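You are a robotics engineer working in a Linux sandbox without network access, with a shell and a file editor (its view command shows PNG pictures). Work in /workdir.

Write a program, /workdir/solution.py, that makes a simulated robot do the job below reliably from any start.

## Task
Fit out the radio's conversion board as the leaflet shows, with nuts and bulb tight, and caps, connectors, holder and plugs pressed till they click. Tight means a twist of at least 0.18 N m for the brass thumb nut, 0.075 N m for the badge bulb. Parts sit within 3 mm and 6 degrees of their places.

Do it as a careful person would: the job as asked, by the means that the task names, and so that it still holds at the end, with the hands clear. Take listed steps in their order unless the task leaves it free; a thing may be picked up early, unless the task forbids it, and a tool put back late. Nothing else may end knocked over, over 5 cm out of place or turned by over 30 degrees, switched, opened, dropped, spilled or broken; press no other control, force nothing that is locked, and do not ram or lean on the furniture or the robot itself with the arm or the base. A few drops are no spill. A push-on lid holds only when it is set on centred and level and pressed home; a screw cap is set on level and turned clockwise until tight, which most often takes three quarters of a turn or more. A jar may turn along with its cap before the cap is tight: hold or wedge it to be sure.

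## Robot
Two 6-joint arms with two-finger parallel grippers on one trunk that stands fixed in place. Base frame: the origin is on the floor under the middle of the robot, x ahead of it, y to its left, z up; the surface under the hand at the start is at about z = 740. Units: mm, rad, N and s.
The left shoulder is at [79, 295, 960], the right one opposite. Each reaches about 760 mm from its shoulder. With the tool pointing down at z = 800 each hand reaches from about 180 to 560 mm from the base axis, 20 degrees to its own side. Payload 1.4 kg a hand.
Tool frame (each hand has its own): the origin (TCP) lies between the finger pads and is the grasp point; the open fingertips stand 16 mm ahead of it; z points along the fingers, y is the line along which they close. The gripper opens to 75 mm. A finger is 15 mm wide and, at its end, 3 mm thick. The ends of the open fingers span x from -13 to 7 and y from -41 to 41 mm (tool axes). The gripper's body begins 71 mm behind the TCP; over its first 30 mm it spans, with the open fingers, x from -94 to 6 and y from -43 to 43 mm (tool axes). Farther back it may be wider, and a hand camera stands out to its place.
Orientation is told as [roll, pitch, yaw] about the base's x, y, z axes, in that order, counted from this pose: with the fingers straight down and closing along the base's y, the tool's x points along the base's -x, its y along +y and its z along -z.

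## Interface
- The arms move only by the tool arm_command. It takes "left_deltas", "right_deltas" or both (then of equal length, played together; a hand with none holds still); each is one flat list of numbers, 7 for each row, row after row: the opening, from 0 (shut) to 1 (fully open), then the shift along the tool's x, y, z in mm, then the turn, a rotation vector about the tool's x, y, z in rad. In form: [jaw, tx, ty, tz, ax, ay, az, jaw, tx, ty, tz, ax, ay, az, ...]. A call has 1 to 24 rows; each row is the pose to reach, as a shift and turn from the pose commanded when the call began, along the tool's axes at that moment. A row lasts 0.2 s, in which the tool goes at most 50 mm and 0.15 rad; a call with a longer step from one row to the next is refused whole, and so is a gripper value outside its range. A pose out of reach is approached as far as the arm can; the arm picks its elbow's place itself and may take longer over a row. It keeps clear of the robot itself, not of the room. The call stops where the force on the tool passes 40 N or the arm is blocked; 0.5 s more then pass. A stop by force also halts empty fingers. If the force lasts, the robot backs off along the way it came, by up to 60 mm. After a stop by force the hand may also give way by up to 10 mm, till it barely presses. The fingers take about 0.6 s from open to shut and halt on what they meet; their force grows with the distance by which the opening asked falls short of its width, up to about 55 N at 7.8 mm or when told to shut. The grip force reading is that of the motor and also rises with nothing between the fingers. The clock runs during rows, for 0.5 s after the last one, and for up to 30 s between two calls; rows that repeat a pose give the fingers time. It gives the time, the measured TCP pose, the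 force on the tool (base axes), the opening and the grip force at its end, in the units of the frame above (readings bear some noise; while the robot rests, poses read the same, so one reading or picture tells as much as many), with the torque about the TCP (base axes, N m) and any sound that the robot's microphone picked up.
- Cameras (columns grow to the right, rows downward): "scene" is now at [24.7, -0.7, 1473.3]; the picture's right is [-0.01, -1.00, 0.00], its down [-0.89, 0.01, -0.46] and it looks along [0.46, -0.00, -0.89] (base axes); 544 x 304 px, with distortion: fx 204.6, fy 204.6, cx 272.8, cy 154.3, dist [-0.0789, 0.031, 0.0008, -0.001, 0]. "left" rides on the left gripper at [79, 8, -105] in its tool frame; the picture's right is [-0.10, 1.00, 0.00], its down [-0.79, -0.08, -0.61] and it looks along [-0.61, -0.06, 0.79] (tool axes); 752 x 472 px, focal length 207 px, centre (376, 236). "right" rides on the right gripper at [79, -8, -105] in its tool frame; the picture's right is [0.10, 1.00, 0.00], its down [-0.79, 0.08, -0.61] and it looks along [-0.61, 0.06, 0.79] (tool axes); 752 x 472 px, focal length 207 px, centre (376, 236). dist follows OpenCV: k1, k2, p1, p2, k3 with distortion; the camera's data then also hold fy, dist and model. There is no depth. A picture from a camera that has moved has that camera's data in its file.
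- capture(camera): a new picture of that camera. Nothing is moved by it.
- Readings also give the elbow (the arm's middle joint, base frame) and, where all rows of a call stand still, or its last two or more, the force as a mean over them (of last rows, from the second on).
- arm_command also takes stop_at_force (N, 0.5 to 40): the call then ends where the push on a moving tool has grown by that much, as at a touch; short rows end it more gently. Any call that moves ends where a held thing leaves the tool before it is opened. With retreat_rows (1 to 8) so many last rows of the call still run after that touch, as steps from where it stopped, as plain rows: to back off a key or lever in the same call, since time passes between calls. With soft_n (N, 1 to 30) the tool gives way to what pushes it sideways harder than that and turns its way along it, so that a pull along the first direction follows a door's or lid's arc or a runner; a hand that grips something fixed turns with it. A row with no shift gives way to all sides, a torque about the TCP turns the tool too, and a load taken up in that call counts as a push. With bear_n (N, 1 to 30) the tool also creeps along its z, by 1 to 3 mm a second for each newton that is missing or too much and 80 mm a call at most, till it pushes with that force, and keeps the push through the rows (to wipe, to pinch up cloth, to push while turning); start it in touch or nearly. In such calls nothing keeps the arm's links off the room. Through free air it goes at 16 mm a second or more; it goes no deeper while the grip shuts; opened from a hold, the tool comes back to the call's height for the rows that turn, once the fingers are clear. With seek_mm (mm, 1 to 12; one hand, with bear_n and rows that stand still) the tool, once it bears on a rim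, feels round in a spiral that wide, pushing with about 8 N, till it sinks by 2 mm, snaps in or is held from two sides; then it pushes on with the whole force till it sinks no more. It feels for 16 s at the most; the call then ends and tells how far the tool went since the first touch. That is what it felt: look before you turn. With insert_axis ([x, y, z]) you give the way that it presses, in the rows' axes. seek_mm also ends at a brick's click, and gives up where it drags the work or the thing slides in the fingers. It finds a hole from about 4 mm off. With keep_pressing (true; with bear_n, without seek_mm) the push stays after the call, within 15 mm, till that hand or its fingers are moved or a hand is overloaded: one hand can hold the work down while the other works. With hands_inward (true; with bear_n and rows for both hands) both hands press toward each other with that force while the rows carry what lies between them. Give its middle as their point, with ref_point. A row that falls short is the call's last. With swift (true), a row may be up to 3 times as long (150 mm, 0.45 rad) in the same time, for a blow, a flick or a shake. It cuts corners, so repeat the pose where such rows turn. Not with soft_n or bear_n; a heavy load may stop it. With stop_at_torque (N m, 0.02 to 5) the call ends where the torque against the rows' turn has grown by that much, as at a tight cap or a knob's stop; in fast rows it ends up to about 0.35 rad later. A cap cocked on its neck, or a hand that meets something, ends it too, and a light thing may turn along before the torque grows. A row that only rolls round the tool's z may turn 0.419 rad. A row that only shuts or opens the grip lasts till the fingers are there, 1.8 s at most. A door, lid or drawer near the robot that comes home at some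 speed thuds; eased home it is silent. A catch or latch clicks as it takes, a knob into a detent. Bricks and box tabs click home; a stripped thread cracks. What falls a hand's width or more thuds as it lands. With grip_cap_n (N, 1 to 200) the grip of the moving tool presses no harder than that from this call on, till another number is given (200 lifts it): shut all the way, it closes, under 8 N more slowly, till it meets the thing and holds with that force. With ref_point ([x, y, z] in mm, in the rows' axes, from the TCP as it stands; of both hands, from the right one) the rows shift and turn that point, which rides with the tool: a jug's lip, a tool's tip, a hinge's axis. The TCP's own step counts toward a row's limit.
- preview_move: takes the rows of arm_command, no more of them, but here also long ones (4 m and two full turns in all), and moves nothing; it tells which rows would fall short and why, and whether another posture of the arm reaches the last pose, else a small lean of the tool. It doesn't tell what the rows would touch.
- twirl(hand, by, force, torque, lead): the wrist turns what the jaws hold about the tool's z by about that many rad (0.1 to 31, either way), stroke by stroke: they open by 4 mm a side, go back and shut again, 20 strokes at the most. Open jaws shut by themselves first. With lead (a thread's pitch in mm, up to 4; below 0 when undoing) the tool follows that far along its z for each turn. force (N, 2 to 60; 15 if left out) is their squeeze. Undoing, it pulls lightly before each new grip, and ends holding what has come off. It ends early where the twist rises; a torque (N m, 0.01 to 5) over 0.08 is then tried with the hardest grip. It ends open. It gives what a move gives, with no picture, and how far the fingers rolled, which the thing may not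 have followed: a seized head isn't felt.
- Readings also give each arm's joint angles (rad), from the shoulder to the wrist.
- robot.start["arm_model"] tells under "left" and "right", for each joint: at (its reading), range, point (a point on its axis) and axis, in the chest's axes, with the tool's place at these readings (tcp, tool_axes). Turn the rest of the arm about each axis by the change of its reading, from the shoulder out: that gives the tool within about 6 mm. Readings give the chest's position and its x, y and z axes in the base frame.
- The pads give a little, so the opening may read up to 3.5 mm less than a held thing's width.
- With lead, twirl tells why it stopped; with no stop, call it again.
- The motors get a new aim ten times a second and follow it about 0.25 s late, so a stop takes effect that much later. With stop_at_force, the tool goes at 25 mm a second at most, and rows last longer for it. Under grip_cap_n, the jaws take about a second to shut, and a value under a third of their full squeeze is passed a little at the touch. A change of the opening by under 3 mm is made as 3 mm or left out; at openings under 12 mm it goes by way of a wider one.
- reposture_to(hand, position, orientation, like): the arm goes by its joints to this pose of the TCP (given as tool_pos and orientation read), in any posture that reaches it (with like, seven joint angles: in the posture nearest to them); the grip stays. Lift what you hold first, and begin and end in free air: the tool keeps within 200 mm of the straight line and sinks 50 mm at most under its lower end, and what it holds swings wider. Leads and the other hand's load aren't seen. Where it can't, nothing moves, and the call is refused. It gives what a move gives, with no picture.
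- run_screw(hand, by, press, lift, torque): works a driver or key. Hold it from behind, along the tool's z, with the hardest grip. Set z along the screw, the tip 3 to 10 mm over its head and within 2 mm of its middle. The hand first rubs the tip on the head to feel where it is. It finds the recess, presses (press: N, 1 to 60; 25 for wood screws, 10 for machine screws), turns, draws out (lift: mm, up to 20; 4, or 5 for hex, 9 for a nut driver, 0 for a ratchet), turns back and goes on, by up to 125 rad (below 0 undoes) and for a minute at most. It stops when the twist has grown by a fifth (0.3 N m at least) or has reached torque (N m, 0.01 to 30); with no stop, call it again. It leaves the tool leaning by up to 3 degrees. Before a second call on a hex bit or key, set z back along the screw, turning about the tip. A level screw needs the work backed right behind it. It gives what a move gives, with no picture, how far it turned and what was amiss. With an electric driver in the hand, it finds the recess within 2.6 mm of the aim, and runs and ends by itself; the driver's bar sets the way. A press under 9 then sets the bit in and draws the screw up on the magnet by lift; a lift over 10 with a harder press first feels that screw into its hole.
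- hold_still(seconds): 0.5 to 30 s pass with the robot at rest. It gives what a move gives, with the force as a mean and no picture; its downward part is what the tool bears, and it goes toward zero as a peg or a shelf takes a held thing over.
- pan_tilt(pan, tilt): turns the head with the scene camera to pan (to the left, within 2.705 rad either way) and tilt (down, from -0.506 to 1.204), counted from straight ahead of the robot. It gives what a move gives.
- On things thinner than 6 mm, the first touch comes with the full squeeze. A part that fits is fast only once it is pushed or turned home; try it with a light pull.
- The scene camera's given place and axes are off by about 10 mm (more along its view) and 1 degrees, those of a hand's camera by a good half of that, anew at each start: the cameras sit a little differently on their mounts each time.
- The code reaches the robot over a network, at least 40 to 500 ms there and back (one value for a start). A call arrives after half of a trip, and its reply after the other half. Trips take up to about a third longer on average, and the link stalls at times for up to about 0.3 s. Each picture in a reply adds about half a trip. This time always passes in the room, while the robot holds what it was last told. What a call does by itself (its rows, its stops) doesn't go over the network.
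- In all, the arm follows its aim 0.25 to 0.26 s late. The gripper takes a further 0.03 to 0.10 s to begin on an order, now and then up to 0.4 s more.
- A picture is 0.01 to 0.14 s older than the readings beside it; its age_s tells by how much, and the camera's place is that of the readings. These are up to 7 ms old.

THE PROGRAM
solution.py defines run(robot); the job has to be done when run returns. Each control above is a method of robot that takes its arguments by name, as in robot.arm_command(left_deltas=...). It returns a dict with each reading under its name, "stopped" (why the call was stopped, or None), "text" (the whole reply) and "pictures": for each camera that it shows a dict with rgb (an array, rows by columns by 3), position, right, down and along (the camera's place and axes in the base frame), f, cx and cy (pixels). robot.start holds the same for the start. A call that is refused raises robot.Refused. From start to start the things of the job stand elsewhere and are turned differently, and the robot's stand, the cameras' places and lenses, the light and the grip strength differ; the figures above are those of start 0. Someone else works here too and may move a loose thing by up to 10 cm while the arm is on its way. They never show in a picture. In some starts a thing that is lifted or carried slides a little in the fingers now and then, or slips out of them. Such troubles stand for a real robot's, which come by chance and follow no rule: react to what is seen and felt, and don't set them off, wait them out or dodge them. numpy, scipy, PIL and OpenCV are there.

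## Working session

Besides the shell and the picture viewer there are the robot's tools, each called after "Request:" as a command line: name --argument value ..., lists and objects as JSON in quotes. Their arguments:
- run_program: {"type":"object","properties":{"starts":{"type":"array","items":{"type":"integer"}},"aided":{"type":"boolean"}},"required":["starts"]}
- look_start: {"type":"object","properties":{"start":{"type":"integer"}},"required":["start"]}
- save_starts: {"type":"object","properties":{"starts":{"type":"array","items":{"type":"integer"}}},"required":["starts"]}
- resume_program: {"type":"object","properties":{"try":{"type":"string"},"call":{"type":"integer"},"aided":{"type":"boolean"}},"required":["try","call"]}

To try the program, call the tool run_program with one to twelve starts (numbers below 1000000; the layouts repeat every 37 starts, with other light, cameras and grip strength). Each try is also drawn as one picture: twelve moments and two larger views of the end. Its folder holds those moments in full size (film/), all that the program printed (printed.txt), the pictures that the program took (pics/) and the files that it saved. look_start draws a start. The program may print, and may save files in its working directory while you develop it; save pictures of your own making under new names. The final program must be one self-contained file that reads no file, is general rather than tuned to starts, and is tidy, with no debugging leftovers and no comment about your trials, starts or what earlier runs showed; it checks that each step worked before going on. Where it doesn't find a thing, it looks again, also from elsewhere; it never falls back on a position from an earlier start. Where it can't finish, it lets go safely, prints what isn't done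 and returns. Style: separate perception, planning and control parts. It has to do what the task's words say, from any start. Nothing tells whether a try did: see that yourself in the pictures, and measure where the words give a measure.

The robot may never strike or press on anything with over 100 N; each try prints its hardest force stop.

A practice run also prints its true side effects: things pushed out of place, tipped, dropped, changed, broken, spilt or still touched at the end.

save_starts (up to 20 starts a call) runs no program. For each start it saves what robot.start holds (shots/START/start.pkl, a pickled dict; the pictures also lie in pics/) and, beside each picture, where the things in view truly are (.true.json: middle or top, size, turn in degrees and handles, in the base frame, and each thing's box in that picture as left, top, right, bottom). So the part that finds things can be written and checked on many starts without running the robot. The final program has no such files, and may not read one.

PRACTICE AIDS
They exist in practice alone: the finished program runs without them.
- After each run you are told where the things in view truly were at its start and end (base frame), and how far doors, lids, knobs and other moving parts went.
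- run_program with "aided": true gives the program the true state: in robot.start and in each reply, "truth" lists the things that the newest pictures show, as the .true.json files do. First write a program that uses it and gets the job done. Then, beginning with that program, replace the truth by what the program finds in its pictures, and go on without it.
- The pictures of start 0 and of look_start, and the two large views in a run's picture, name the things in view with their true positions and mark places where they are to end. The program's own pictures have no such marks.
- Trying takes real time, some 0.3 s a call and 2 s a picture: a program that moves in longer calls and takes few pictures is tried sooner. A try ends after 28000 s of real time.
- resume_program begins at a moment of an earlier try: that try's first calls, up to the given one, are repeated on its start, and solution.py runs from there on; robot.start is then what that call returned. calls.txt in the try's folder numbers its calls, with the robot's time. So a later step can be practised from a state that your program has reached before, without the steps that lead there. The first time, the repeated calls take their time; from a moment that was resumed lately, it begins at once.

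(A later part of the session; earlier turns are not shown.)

```bash
cd /workdir; mkdir -p dev; cat > dev/kin.py <<'EOF'
import numpy as np
from scipy.spatial.transform import Rotation as Rot
R0=np.diag([-1.,1,-1])
SIDE={'left':1,'right':-1}
LO=np.array([-2.583,-1.535,0.035,-1.535,0.035,-2.059]); HI=np.array([3.019,2.059,3.054,1.535,3.106,2.059])
def rx(a): c,s=np.cos(a),np.sin(a); return np.array([[1,0,0],[0,c,-s],[0,s,c]])
def ry(a): c,s=np.cos(a),np.sin(a); return np.array([[c,0,s],[0,1,0],[-s,0,c]])
def rz(a): c,s=np.cos(a),np.sin(a); return np.array([[c,-s,0],[s,c,0],[0,0,1]])
def ori2R(o): return Rot.from_euler('xyz',o).as_matrix()@R0
def R2ori(R): return Rot.from_matrix(R@R0).as_euler('xyz')
def T(R,p):
    M=np.eye(4); M[:3,:3]=R; M[:3,3]=p; return M
inv=np.linalg.inv
def chain(h,q):
    s=SIDE[h]
    R1=rz(-s*q[0]); p1=np.array([60,300.*s,960]); p2=p1+R1@[20,0,0]
    R2=R1@ry(q[1]); p3=p2+R2@[0,0,264]
    R3=R2@ry(q[2]-np.pi/2); p4=p3+R3@[245,0,60]
    R4=R3@ry(q[3]-np.pi/2); p5=p4+R4@[0,0,-74]
    R5=R4@rx(s*(q[4]-np.pi/2)); R6=R5@rz(s*q[5])@R0
    P=np.array([p1,p2,p3,p4,p5,p5]); A=np.array([[0,0,-s],R1[:,1],R1[:,1],R1[:,1],s*R4[:,0],s*R5[:,2]])
    return T(R6,p5+R6@[44,0,166.3]),P,A,[R1,R2,R3,R4,R5,R6]
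def fk(h,q): return chain(h,q)[0]
def ik(h,M):
    s=SIDE[h]; R=M[:3,:3]; W=M[:3,3]-R@[44,0,166.3]-[60,300*s,960]
    a=np.arctan2(W[1],W[0]); Q=rz(-a)@R@R0
    b=np.arcsin(np.clip(-Q[1,2],-1,1)); phi=np.arctan2(Q[0,2],Q[2,2]); c=np.arctan2(Q[1,0],Q[1,1])
    r=np.hypot(W[0],W[1])-20+74*np.sin(phi); z=W[2]+74*np.cos(phi)
    L=np.hypot(245,60); d=np.hypot(r,z); ce=(d*d-264**2-L*L)/(2*264*L)
    if abs(ce)>1: return None
    e=np.arccos(ce); q2=np.arctan2(r,z)-np.arctan2(L*np.sin(e),264+L*np.cos(e)); q3=e+np.arctan2(60,245)
    q=np.array([-s*a,q2,q3,phi+np.pi-q2-q3,np.pi/2+s*b,s*c])
    return q if (q>LO).all() and (q<HI).all() else None
def toolR(yaw,tilt):
    "tilt>0: fingers point outward (camera side down)"
    return rz(yaw)@ry(-tilt)@R0
def camT(p):
    R=np.array([p['right'],p['down'],p['along']]).T; U,_,V=np.linalg.svd(R); return T(U@V,p['position'])
def readT(r,h): return T(ori2R(r[h+'_orientation']),r[h+'_tool_pos'])
def readq(r,h): return np.delete(r[h+'_joint angles'],2)
def q7(q): return [float(x) for x in np.insert(q,2,0)]
EOF
cat > dev/t1.py <<'EOF'
import pickle
from kin import *
np.set_printoptions(precision=3,suppress=True,linewidth=150)
for h in SIDE:
  C=[]
  for s in range(20):
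    d=pickle.load(open(f'../shots/{s}/start.pkl','rb')); q=np.delete(d['arm_model'][h]['at'],2)
    M=fk(h,q); C.append(inv(M)@camT(d['pictures'][h]))
    if s<3: print(M[:3,3]-d[h+'_tool_pos'],R2ori(M[:3,:3])-d[h+'_orientation'],ik(h,M)-q)
  print(np.mean(C,0).round(5).tolist(),np.std(C,0))
for z in (750,800):
 for tilt in (0,10,20,30,45,60,75,90,-15,-30,-45):
  print(z,tilt,end=': ')
  for yaw in (0,45,90,115,135,180):
    rs=[r for r in range(100,800,5) if ik('left',T(toolR(np.radians(yaw),np.radians(tilt)),[60+r,300,z])) is not None]
    print(yaw,(min(rs),max(rs)) if rs else None,end='  ')
  print()
EOF
cd dev; python3 t1.py
```

```text
[-0.068 -0.248  0.082] [ 0.     0.    -0.001] [ 0. -0. -0.  0.  0.  0.]
[-0.017  0.139  0.098] [-0.001  0.001  0.001] [ 0. -0. -0.  0.  0.  0.]
[ 0.331 -0.002 -0.101] [ 0.     0.001 -0.001] [ 0. -0.  0.  0.  0.  0.]
[[-0.09761, -0.78705, -0.60911, 78.98998], [0.99522, -0.07718, -0.05975, 7.69678], [1e-05, -0.61203, 0.79083, -104.36516], [0.0, 0.0, 0.0, 1.0]] [[0.001 0.001 0.001 0.539]
 [0.    0.001 0.001 0.515]
 [0.001 0.001 0.001 0.149]
 [0.    0.    0.    0.   ]]
[-0.021 -0.05   0.03 ] [-0.    -0.001 -0.   ] [ 0.  0.  0. -0.  0. -0.]
[-0.055  0.152  0.076] [-0.     0.     0.001] [ 0.  0.  0. -0.  0.  0.]
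[ 0.214 -0.066  0.021] [ 0. -0. -0.] [-0.  0.  0.  0.  0. -0.]
[[0.09728, -0.78706, -0.60915, 79.5796], [0.99526, 0.07694, 0.05953, -7.91933], [1e-05, -0.61205, 0.79081, -104.41625], [0.0, 0.0, 0.0, 1.0]] [[0.001 0.    0.001 0.796]
 [0.    0.001 0.001 0.821]
 [0.001 0.001 0.    0.101]
 [0.    0.    0.    0.   ]]
750 0: 0 (100, 490)  45 (100, 500)  90 (100, 530)  115 (110, 550)  135 (130, 130)  180 None  
750 10: 0 (100, 530)  45 (100, 530)  90 (100, 535)  115 (100, 535)  135 None  180 None  
750 20: 0 (145, 575)  45 (130, 560)  90 (100, 530)  115 None  135 None  180 None  
750 30: 0 (185, 615)  45 (150, 590)  90 (100, 525)  115 None  135 None  180 None  
750 45: 0 (245, 670)  45 (170, 630)  90 (235, 515)  115 None  135 None  180 None  
750 60: 0 (325, 715)  45 (140, 665)  90 (460, 485)  115 None  135 None  180 None  
750 75: 0 (465, 745)  45 (190, 690)  90 None  115 None  135 None  180 None  
750 90: 0 (585, 745)  45 (520, 685)  90 None  115 None  135 None  180 None  
750 -15: 0 (100, 425)  45 (100, 455)  90 (100, 525)  115 (100, 570)  135 (150, 245)  180 None  
750 -30: 0 (100, 355)  45 (100, 400)  90 (100, 510)  115 (100, 585)  135 (100, 315)  180 None  
750 -45: 0 (100, 285)  45 (100, 330)  90 (100, 490)  115 (100, 590)  135 (100, 335)  180 None  
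800 0: 0 (100, 485)  45 (100, 495)  90 (100, 525)  115 (100, 545)  135 (100, 130)  180 None  
800 10: 0 (100, 525)  45 (100, 525)  90 (100, 525)  115 (100, 525)  135 None  180 None  
800 20: 0 (100, 570)  45 (100, 555)  90 (100, 525)  115 None  135 None  180 None  
800 30: 0 (155, 610)  45 (100, 585)  90 (100, 520)  115 None  135 None  180 None  
800 45: 0 (235, 670)  45 (100, 630)  90 (235, 510)  115 None  135 None  180 None  
800 60: 0 (295, 720)  45 (140, 665)  90 (460, 470)  115 None  135 None  180 None  
800 75: 0 (425, 750)  45 (190, 695)  90 None  115 None  135 None  180 None  
800 90: 0 (565, 760)  45 (495, 700)  90 None  115 None  135 None  180 None  
800 -15: 0 (100, 420)  45 (100, 445)  90 (100, 520)  115 (100, 565)  135 (105, 245)  180 None  
800 -30: 0 (100, 340)  45 (100, 385)  90 (100, 510)  115 (100, 580)  135 (100, 315)  180 None  
800 -45: 0 (100, 265)  45 (100, 315)  90 (100, 490)  115 (100, 595)  135 (100, 335)  180 None  
```

```bash
cd /workdir; cat > solution.py <<'EOF'
import sys,pickle,time; sys.path.insert(0,'/workdir/dev')
from kin import *
def run(robot):
    out=[]; rng=np.random.default_rng(0)
    def look(h,M,tag):
        if ik(h,M) is None: print('no ik',tag); return False
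        try:
            t=time.time()
            r=robot.reposture_to(hand=h,position=M[:3,3].tolist(),orientation=R2ori(M[:3,:3]).tolist(),like=q7(ik(h,M)))
            t1=time.time()
            c=robot.capture(camera=h); print(tag,round(t1-t,2),round(time.time()-t1,2),r['clock'],r['stopped'])
            r.pop('truth',None); r.pop('text')
            out.append(dict(tag=tag,h=h,M=M,r=r,p=c['pictures'][h])); return True
        except robot.Refused as e: print('refused',tag,e)
    def over(h,tag,x,y,z=800):
        a=np.arctan2(y-300*SIDE[h],x-60)
        for k,(dy,t0) in enumerate(((0,0),(1.3,0),(-1.3,0),(0,0.5))):
            for tilt in np.arange(t0,0.75,0.1):
                R=toolR(a+dy,tilt); M=T(R,np.array([x,y,z+20*tilt])+rz(a+dy)@[25-40*tilt,0,0])
                if ik(h,M) is not None:
                    if k==0: look(h,T(R,M[:3,3]+[0,0,80]),tag+'_hi')
                    look(h,M,f'{tag}_{k}'); break
        robot.reposture_to(hand=h,position=(M[:3,3]+[0,0,90]).tolist(),orientation=R2ori(R).tolist())
    over('left','bar',300,186); over('left','nut',308,108); over('left','stand',315,0,815);over('left','lever',386,399); over('left','bulb',380,345); over('left','plug',450,410)
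    over('left','psu',541,311,825)
    look('left',T(toolR(0.3,0),[320,350,970]),'home')
    over('right','term',288,-139); over('right','cap',341,-92); over('right','holder',443,-150,815); over('right','spacer',439,-207); over('right','cap2',442,-302); over('right','amp',549,-167,810)
    look('right',T(toolR(-0.3,0),[320,-350,970]),'home')
    for h in ('left','right'):
        n=0
        while n<36:
            tgt=np.array([476+rng.uniform(-40,40),76+rng.uniform(-70,70),752])
            a=np.arctan2(76-300*SIDE[h],476-60)
            R=toolR(a+rng.uniform(-1.9,1.9),rng.uniform(-0.6,0.8))@rx(rng.uniform(-0.25,0.25))
            ray=R@np.array([-0.25,0,0.968]); cam=tgt-ray*rng.uniform(230,300)
            M=T(R,cam-R@[79,0,-105])
            if M[2,3]<865 or M[0,3]>560 or cam[2]<880 or (M[:3,3]+R@[-94,0,-71])[2]<870 or (M[:3,3]+R@[-94,0,-71])[0]>620 or ik(h,M) is None: continue
            if look(h,M,f'board{n}'): n+=1
        look(h,T(toolR(0.3*SIDE[h],0),[320,350*SIDE[h],970]),'home')
    pickle.dump(out,open('data.pkl','wb'))
EOF
```

```text
(no output)
```

Request:
run_program --starts '[0]'

```text
start 0: the program ran to its end; ended at 246 s after 291 calls; force stops 0; side effects: none; picture: runs/005_start0/film.png
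truly, at the start (base frame, mm): conversion board middle [476.0, 76.0, 778.0], turned -93.0 degrees; red amplifier module middle [549.0, -167.0, 751.0], turned 16.0 degrees; white spacer middle [516.0, -88.0, 747.0], turned 147.0 degrees; white spacer middle [610.0, 142.0, 747.0], turned 158.0 degrees; white spacer middle [439.0, -207.0, 747.0], turned -79.0 degrees; black power supply middle [541.0, 311.0, 756.0], turned 31.0 degrees; wooden clamp bar middle [300.0, 186.0, 746.0], turned -160.0 degrees; black post cap middle [442.0, -302.0, 746.0], turned -131.0 degrees; black post cap middle [299.0, -71.0, 746.0], turned 76.0 degrees; black post cap middle [486.0, -254.0, 746.0], turned -111.0 degrees; black post cap middle [341.0, -92.0, 746.0], turned -155.0 degrees; green terminal block middle [288.0, -139.0, 746.0], turned 174.0 degrees; green terminal block middle [610.0, -39.0, 746.0], turned -128.0 degrees; brass thumb nut middle [308.0, 108.0, 747.0], turned 12.0 degrees; brass thumb nut middle [414.0, 281.0, 747.0], turned -105.0 degrees; green lever connector middle [386.0, 399.0, 747.0], turned 0.0 degrees
truly, at the end (base frame, mm): conversion board middle [476.0, 76.0, 778.0], turned -93.0 degrees; red amplifier module middle [549.0, -167.0, 751.0], turned 16.0 degrees; white spacer middle [516.0, -88.0, 747.0], turned 147.0 degrees; white spacer middle [591.0, -93.0, 747.0], turned -108.0 degrees; white spacer middle [610.0, 142.0, 747.0], turned 158.0 degrees; white spacer middle [439.0, -207.0, 747.0], turned -79.0 degrees; black power supply middle [541.0, 311.0, 756.0], turned 31.0 degrees; wooden clamp bar middle [300.0, 186.0, 746.0], turned -160.0 degrees; black post cap middle [442.0, -302.0, 746.0], turned -131.0 degrees; black post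 cap middle [299.0, -71.0, 746.0], turned 76.0 degrees; black post cap middle [341.0, -92.0, 746.0], turned -155.0 degrees; green terminal block middle [288.0, -139.0, 746.0], turned 174.0 degrees; green terminal block middle [610.0, -39.0, 746.0], turned -128.0 degrees; brass thumb nut middle [308.0, 108.0, 747.0], turned 12.0 degrees; brass thumb nut middle [414.0, 281.0, 747.0], turned -105.0 degrees; green lever connector middle [386.0, 399.0, 747.0], turned 0.0 degrees
cer_0 0.64 0.51 95.5 None
spacer_1 0.78 0.72 97.1 None
spacer_2 0.98 0.5 99.1 None
spacer_3 0.78 0.57 100.7 None
cap2_hi 0.76 0.65 103.3 None
cap2_0 0.61 0.46 104.6 None
cap2_1 0.76 0.53 106.2 None
cap2_2 0.98 0.53 108.2 None
cap2_3 0.78 0.62 109.8 None
no ik amp_hi
amp_0 0.97 0.55 112.9 None
amp_1 0.75 0.52 114.5 None
amp_2 1.03 0.62 116.5 None
amp_3 0.87 0.5 118.2 None
home 0.66 0.56 120.8 None
board0 0.85 0.56 122.6 None
board1 1.11 0.57 124.8 None
board2 0.86 0.56 126.5 None
board3 0.64 0.48 128.0 None
board4 0.77 0.56 129.6 None
board5 1.01 0.51 131.8 None
board6 0.59 0.49 133.1 None
board7 0.97 0.49 135.2 None
board8 0.71 0.58 136.8 None
board9 0.82 0.52 138.6 None
board10 0.92 0.52 140.5 None
board11 0.86 0.49 142.4 None
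board12 0.74 0.54 143.9 None
board13 1.09 0.5 146.1 None
board14 1.2 0.5 148.5 None
board15 0.7 0.5 149.9 None
board16 1.11 0.65 152.2 None
board17 0.93 0.49 154.2 None
board18 0.77 0.5 155.9 None
board19 0.7 0.53 157.3 None
board20 0.77 0.51 159.0 None
board21 0.65 0.53 160.4 None
board22 0.97 0.48 162.3 None
board23 0.87 0.49 164.1 None
board24 0.87 0.51 165.7 None
board25 0.79 0.55 167.2 None
board26 0.81 0.58 169.0 None
board27 1.05 0.52 171.0 None
board28 0.71 0.54 172.5 None
board29 1.02 0.53 174.6 None
board30 1.01 0.51 176.7 None
board31 0.7 0.56 178.2 None
board32 0.74 0.5 179.8 None
board33 0.6 0.52 181.1 None
board34 0.62 0.45 182.5 None
board35 0.81 0.49 184.1 None
home 0.83 0.51 185.8 None
board0 0.9 0.6 187.6 None
board1 0.71 0.5 189.1 None
board2 0.66 0.51 190.5 None
board3 0.69 0.52 192.0 None
board4 0.92 0.52 194.0 None
board5 0.8 0.55 195.3 None
board6 0.82 0.55 197.0 None
board7 0.93 0.68 198.8 None
board8 0.79 0.53 200.4 None
board9 0.95 0.51 202.3 None
board10 0.61 0.51 203.6 None
board11 0.8 0.55 205.0 None
board12 1.09 0.53 206.9 None
board13 0.82 0.58 208.2 None
board14 0.8 0.64 209.7 None
board15 0.94 0.56 211.3 None
board16 0.78 0.59 212.9 None
board17 0.97 0.51 214.7 None
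board18 0.83 0.56 216.5 None
board19 0.75 0.52 218.1 None
board20 0.82 0.53 219.8 None
board21 0.74 0.57 221.3 None
board22 0.84 0.49 222.9 None
board23 1.0 0.51 224.9 None
board24 0.58 0.5 226.2 None
board25 0.91 0.49 228.1 None
board26 0.64 0.51 229.5 None
board27 0.59 0.61 230.8 None
board28 0.9 0.71 232.5 None
board29 0.96 0.69 234.1 None
board30 0.76 0.56 235.7 None
board31 0.68 0.57 237.1 None
board32 0.9 0.56 239.0 None
board33 0.79 0.61 240.7 None
board34 0.84 0.54 242.5 None
board35 0.82 0.53 244.2 None
home 0.97 0.58 246.0 None
```

```bash
cd /workdir; ls runs
```

```text
002_start1
003_start0
004_start0
005_start0
```

```bash
cd /workdir/dev; cat > vw.py <<'EOF'
import pickle,cv2,numpy as np
from kin import *
def virt(p,P,span,n=360):
    "virtual camera looking at P, span mm wide"
    C=camT(p); d=np.array(P,float)-C[:3,3]; L=np.linalg.norm(d); z=d/L
    x=-C[:3,0]; x=x-z*(x@z); x/=np.linalg.norm(x); y=np.cross(z,x)
    a=(np.arange(n)-n/2)/n*span/L; X,Y=np.meshgrid(a,a)
    D=(X[...,None]*x+Y[...,None]*y+z)@C[:3,:3]
    return cv2.remap(p['rgb'][...,::-1].copy(),(p['cx']+p['f']*D[...,0]/D[...,2]).astype('f4'),(p['cy']+p['f']*D[...,1]/D[...,2]).astype('f4'),cv2.INTER_CUBIC)
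def grid(ims,n):
    ims=list(ims)
    while len(ims)%n: ims.append(ims[0]*0)
    return np.vstack([np.hstack(ims[i:i+n]) for i in range(0,len(ims),n)])
def gam(im,g=0.7): return (255*(im/255.)**g).astype('u1')
EOF
python3 -c "
from vw import *
D={(d['h'][0],d['tag']):d for d in pickle.load(open('../runs/005_start0/data.pkl','rb'))}
ims=[]
for h,t,P,s in (('r','term',[288,-139,746],70),('r','cap',[341,-92,746],70),('r','holder',[443,-150,753],90),('r','spacer',[439,-207,747],70)):
    for k in range(4): ims.append(gam(virt(D[h,f'{t}_{k}']['p'],P,s)))
cv2.imwrite('../v/a.png',grid(ims,4))
ims=[]
for h,t,P,s in (('l','lever',[386,399,746],70),('l','bulb',[380,345,750],100),('l','plug',[440,425,745],100),('l','nut',[308,108,747],70)):
    for k in range(4): ims.append(gam(virt(D[h,f'{t}_{k}']['p'],P,s)))
cv2.imwrite('../v/b.png',grid(ims,4))
"
```

```text
(no output)
```

View /workdir/v/a.png

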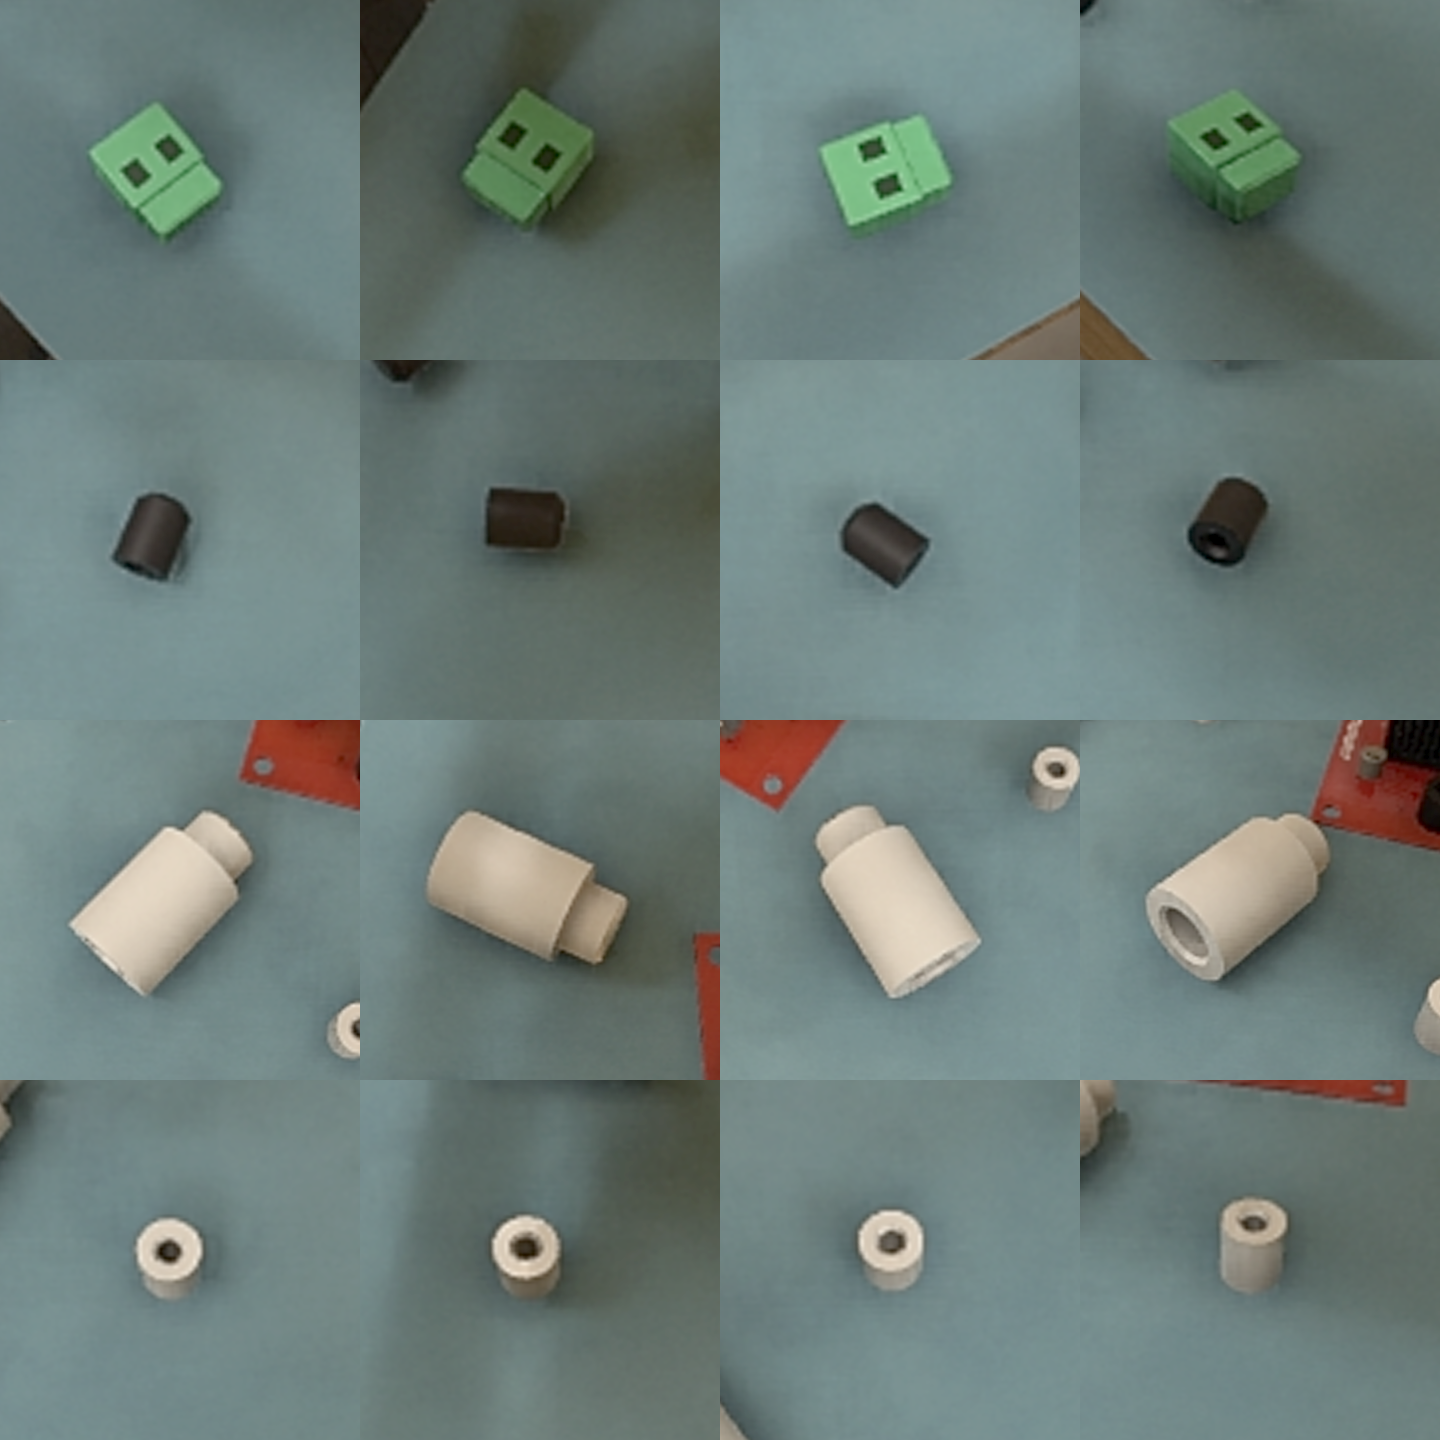

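View /workdir/v/b.png

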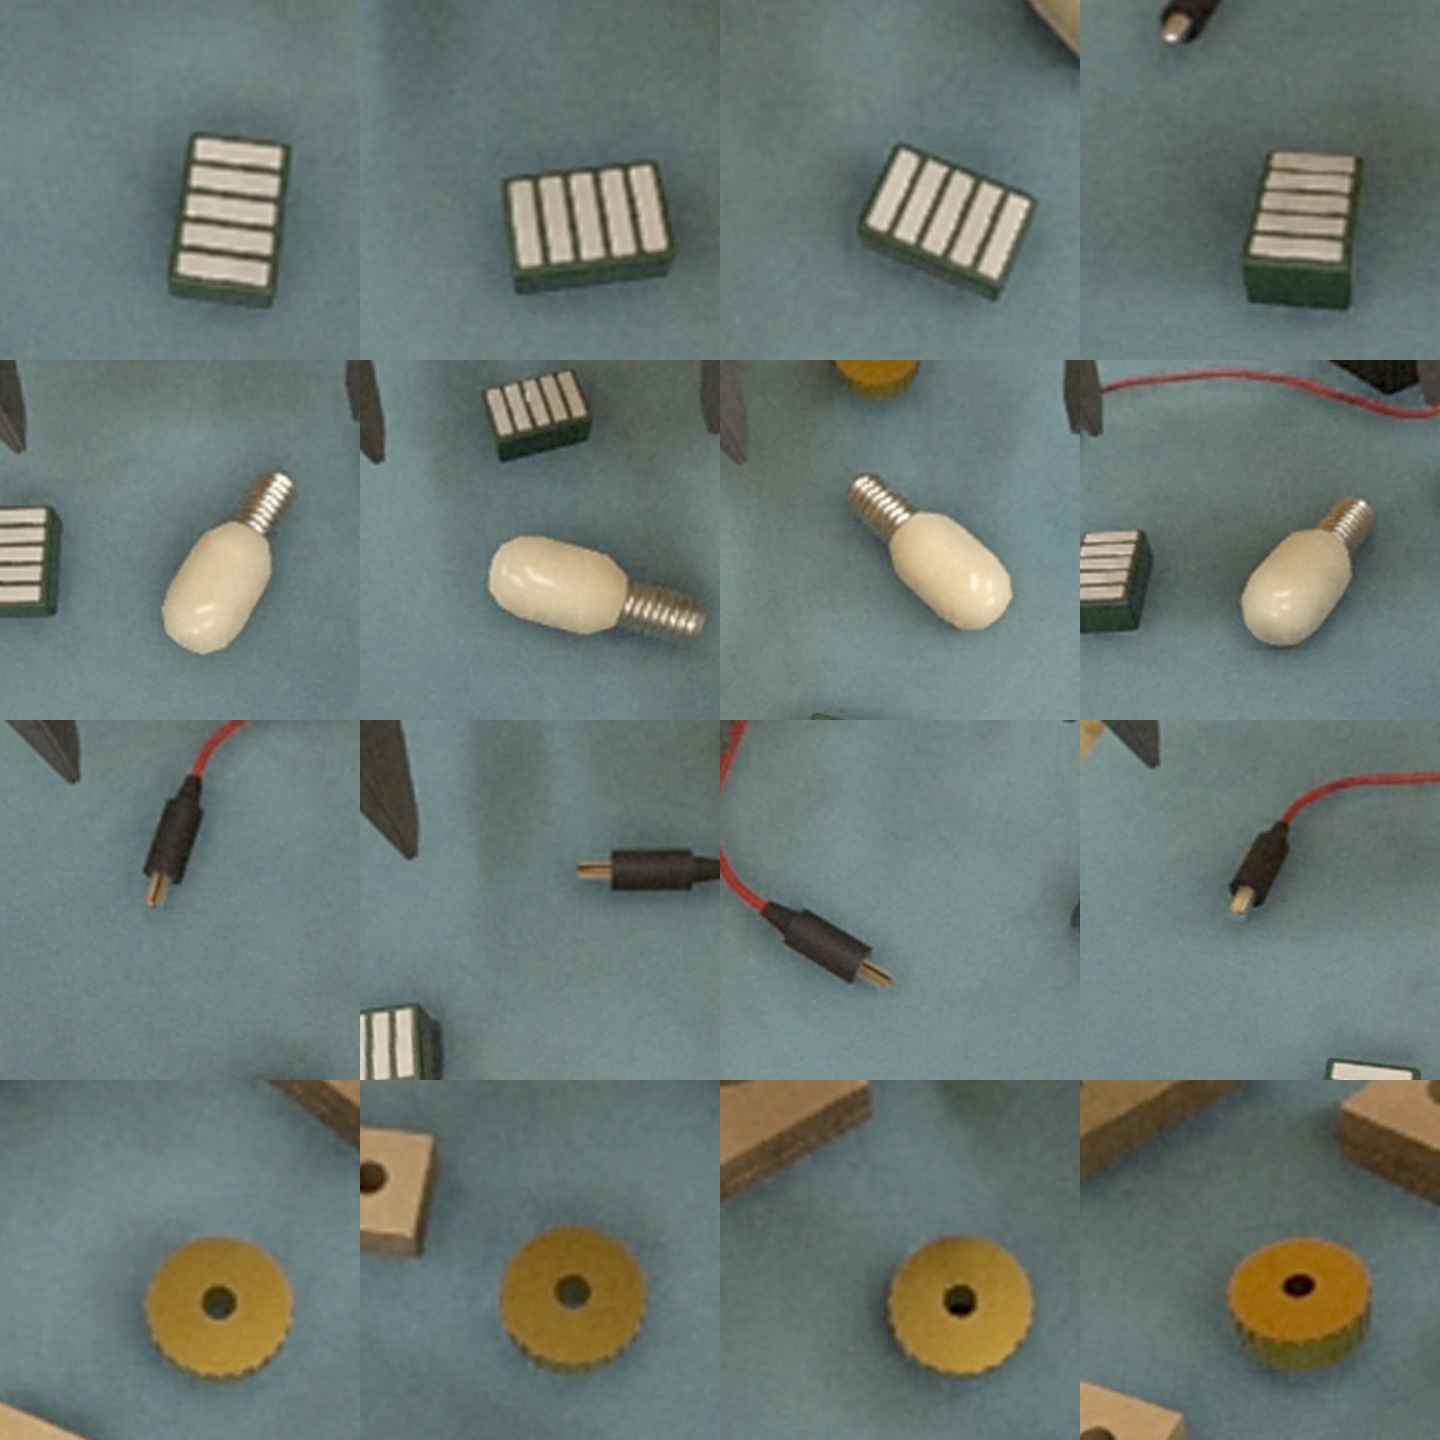

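```bash
cd /workdir/dev; python3 -c "
from vw import *
D={(d['h'][0],d['tag']):d for d in pickle.load(open('../runs/005_start0/data.pkl','rb'))}
ims=[]
for h,t,P,s in (('r','amp',[549,-167,746],150),('l','psu',[541,311,760],190)):
    for k in (0,1,2): ims.append(gam(virt(D[h,f'{t}_{k}']['p'],P,s,500),0.6))
ims.append(gam(virt(D['l','stand_0']['p'],[315,0,750],150,500)))
ims.append(gam(virt(D['l','stand_3']['p'],[315,0,750],150,500)))
ims.append(gam(virt(D['l','bar_0']['p'],[300,186,750],130,500)))
cv2.imwrite('../v/a.png',grid(ims,3))
ims=[gam(D[h,f'board{k}']['p']['rgb'][...,::-1][::-1,::-1],0.8) for h,k in (('l',0),('l',1),('r',2),('r',3))]
cv2.imwrite('../v/b.png',grid(ims,2))
"
```

```text
(no output)
```

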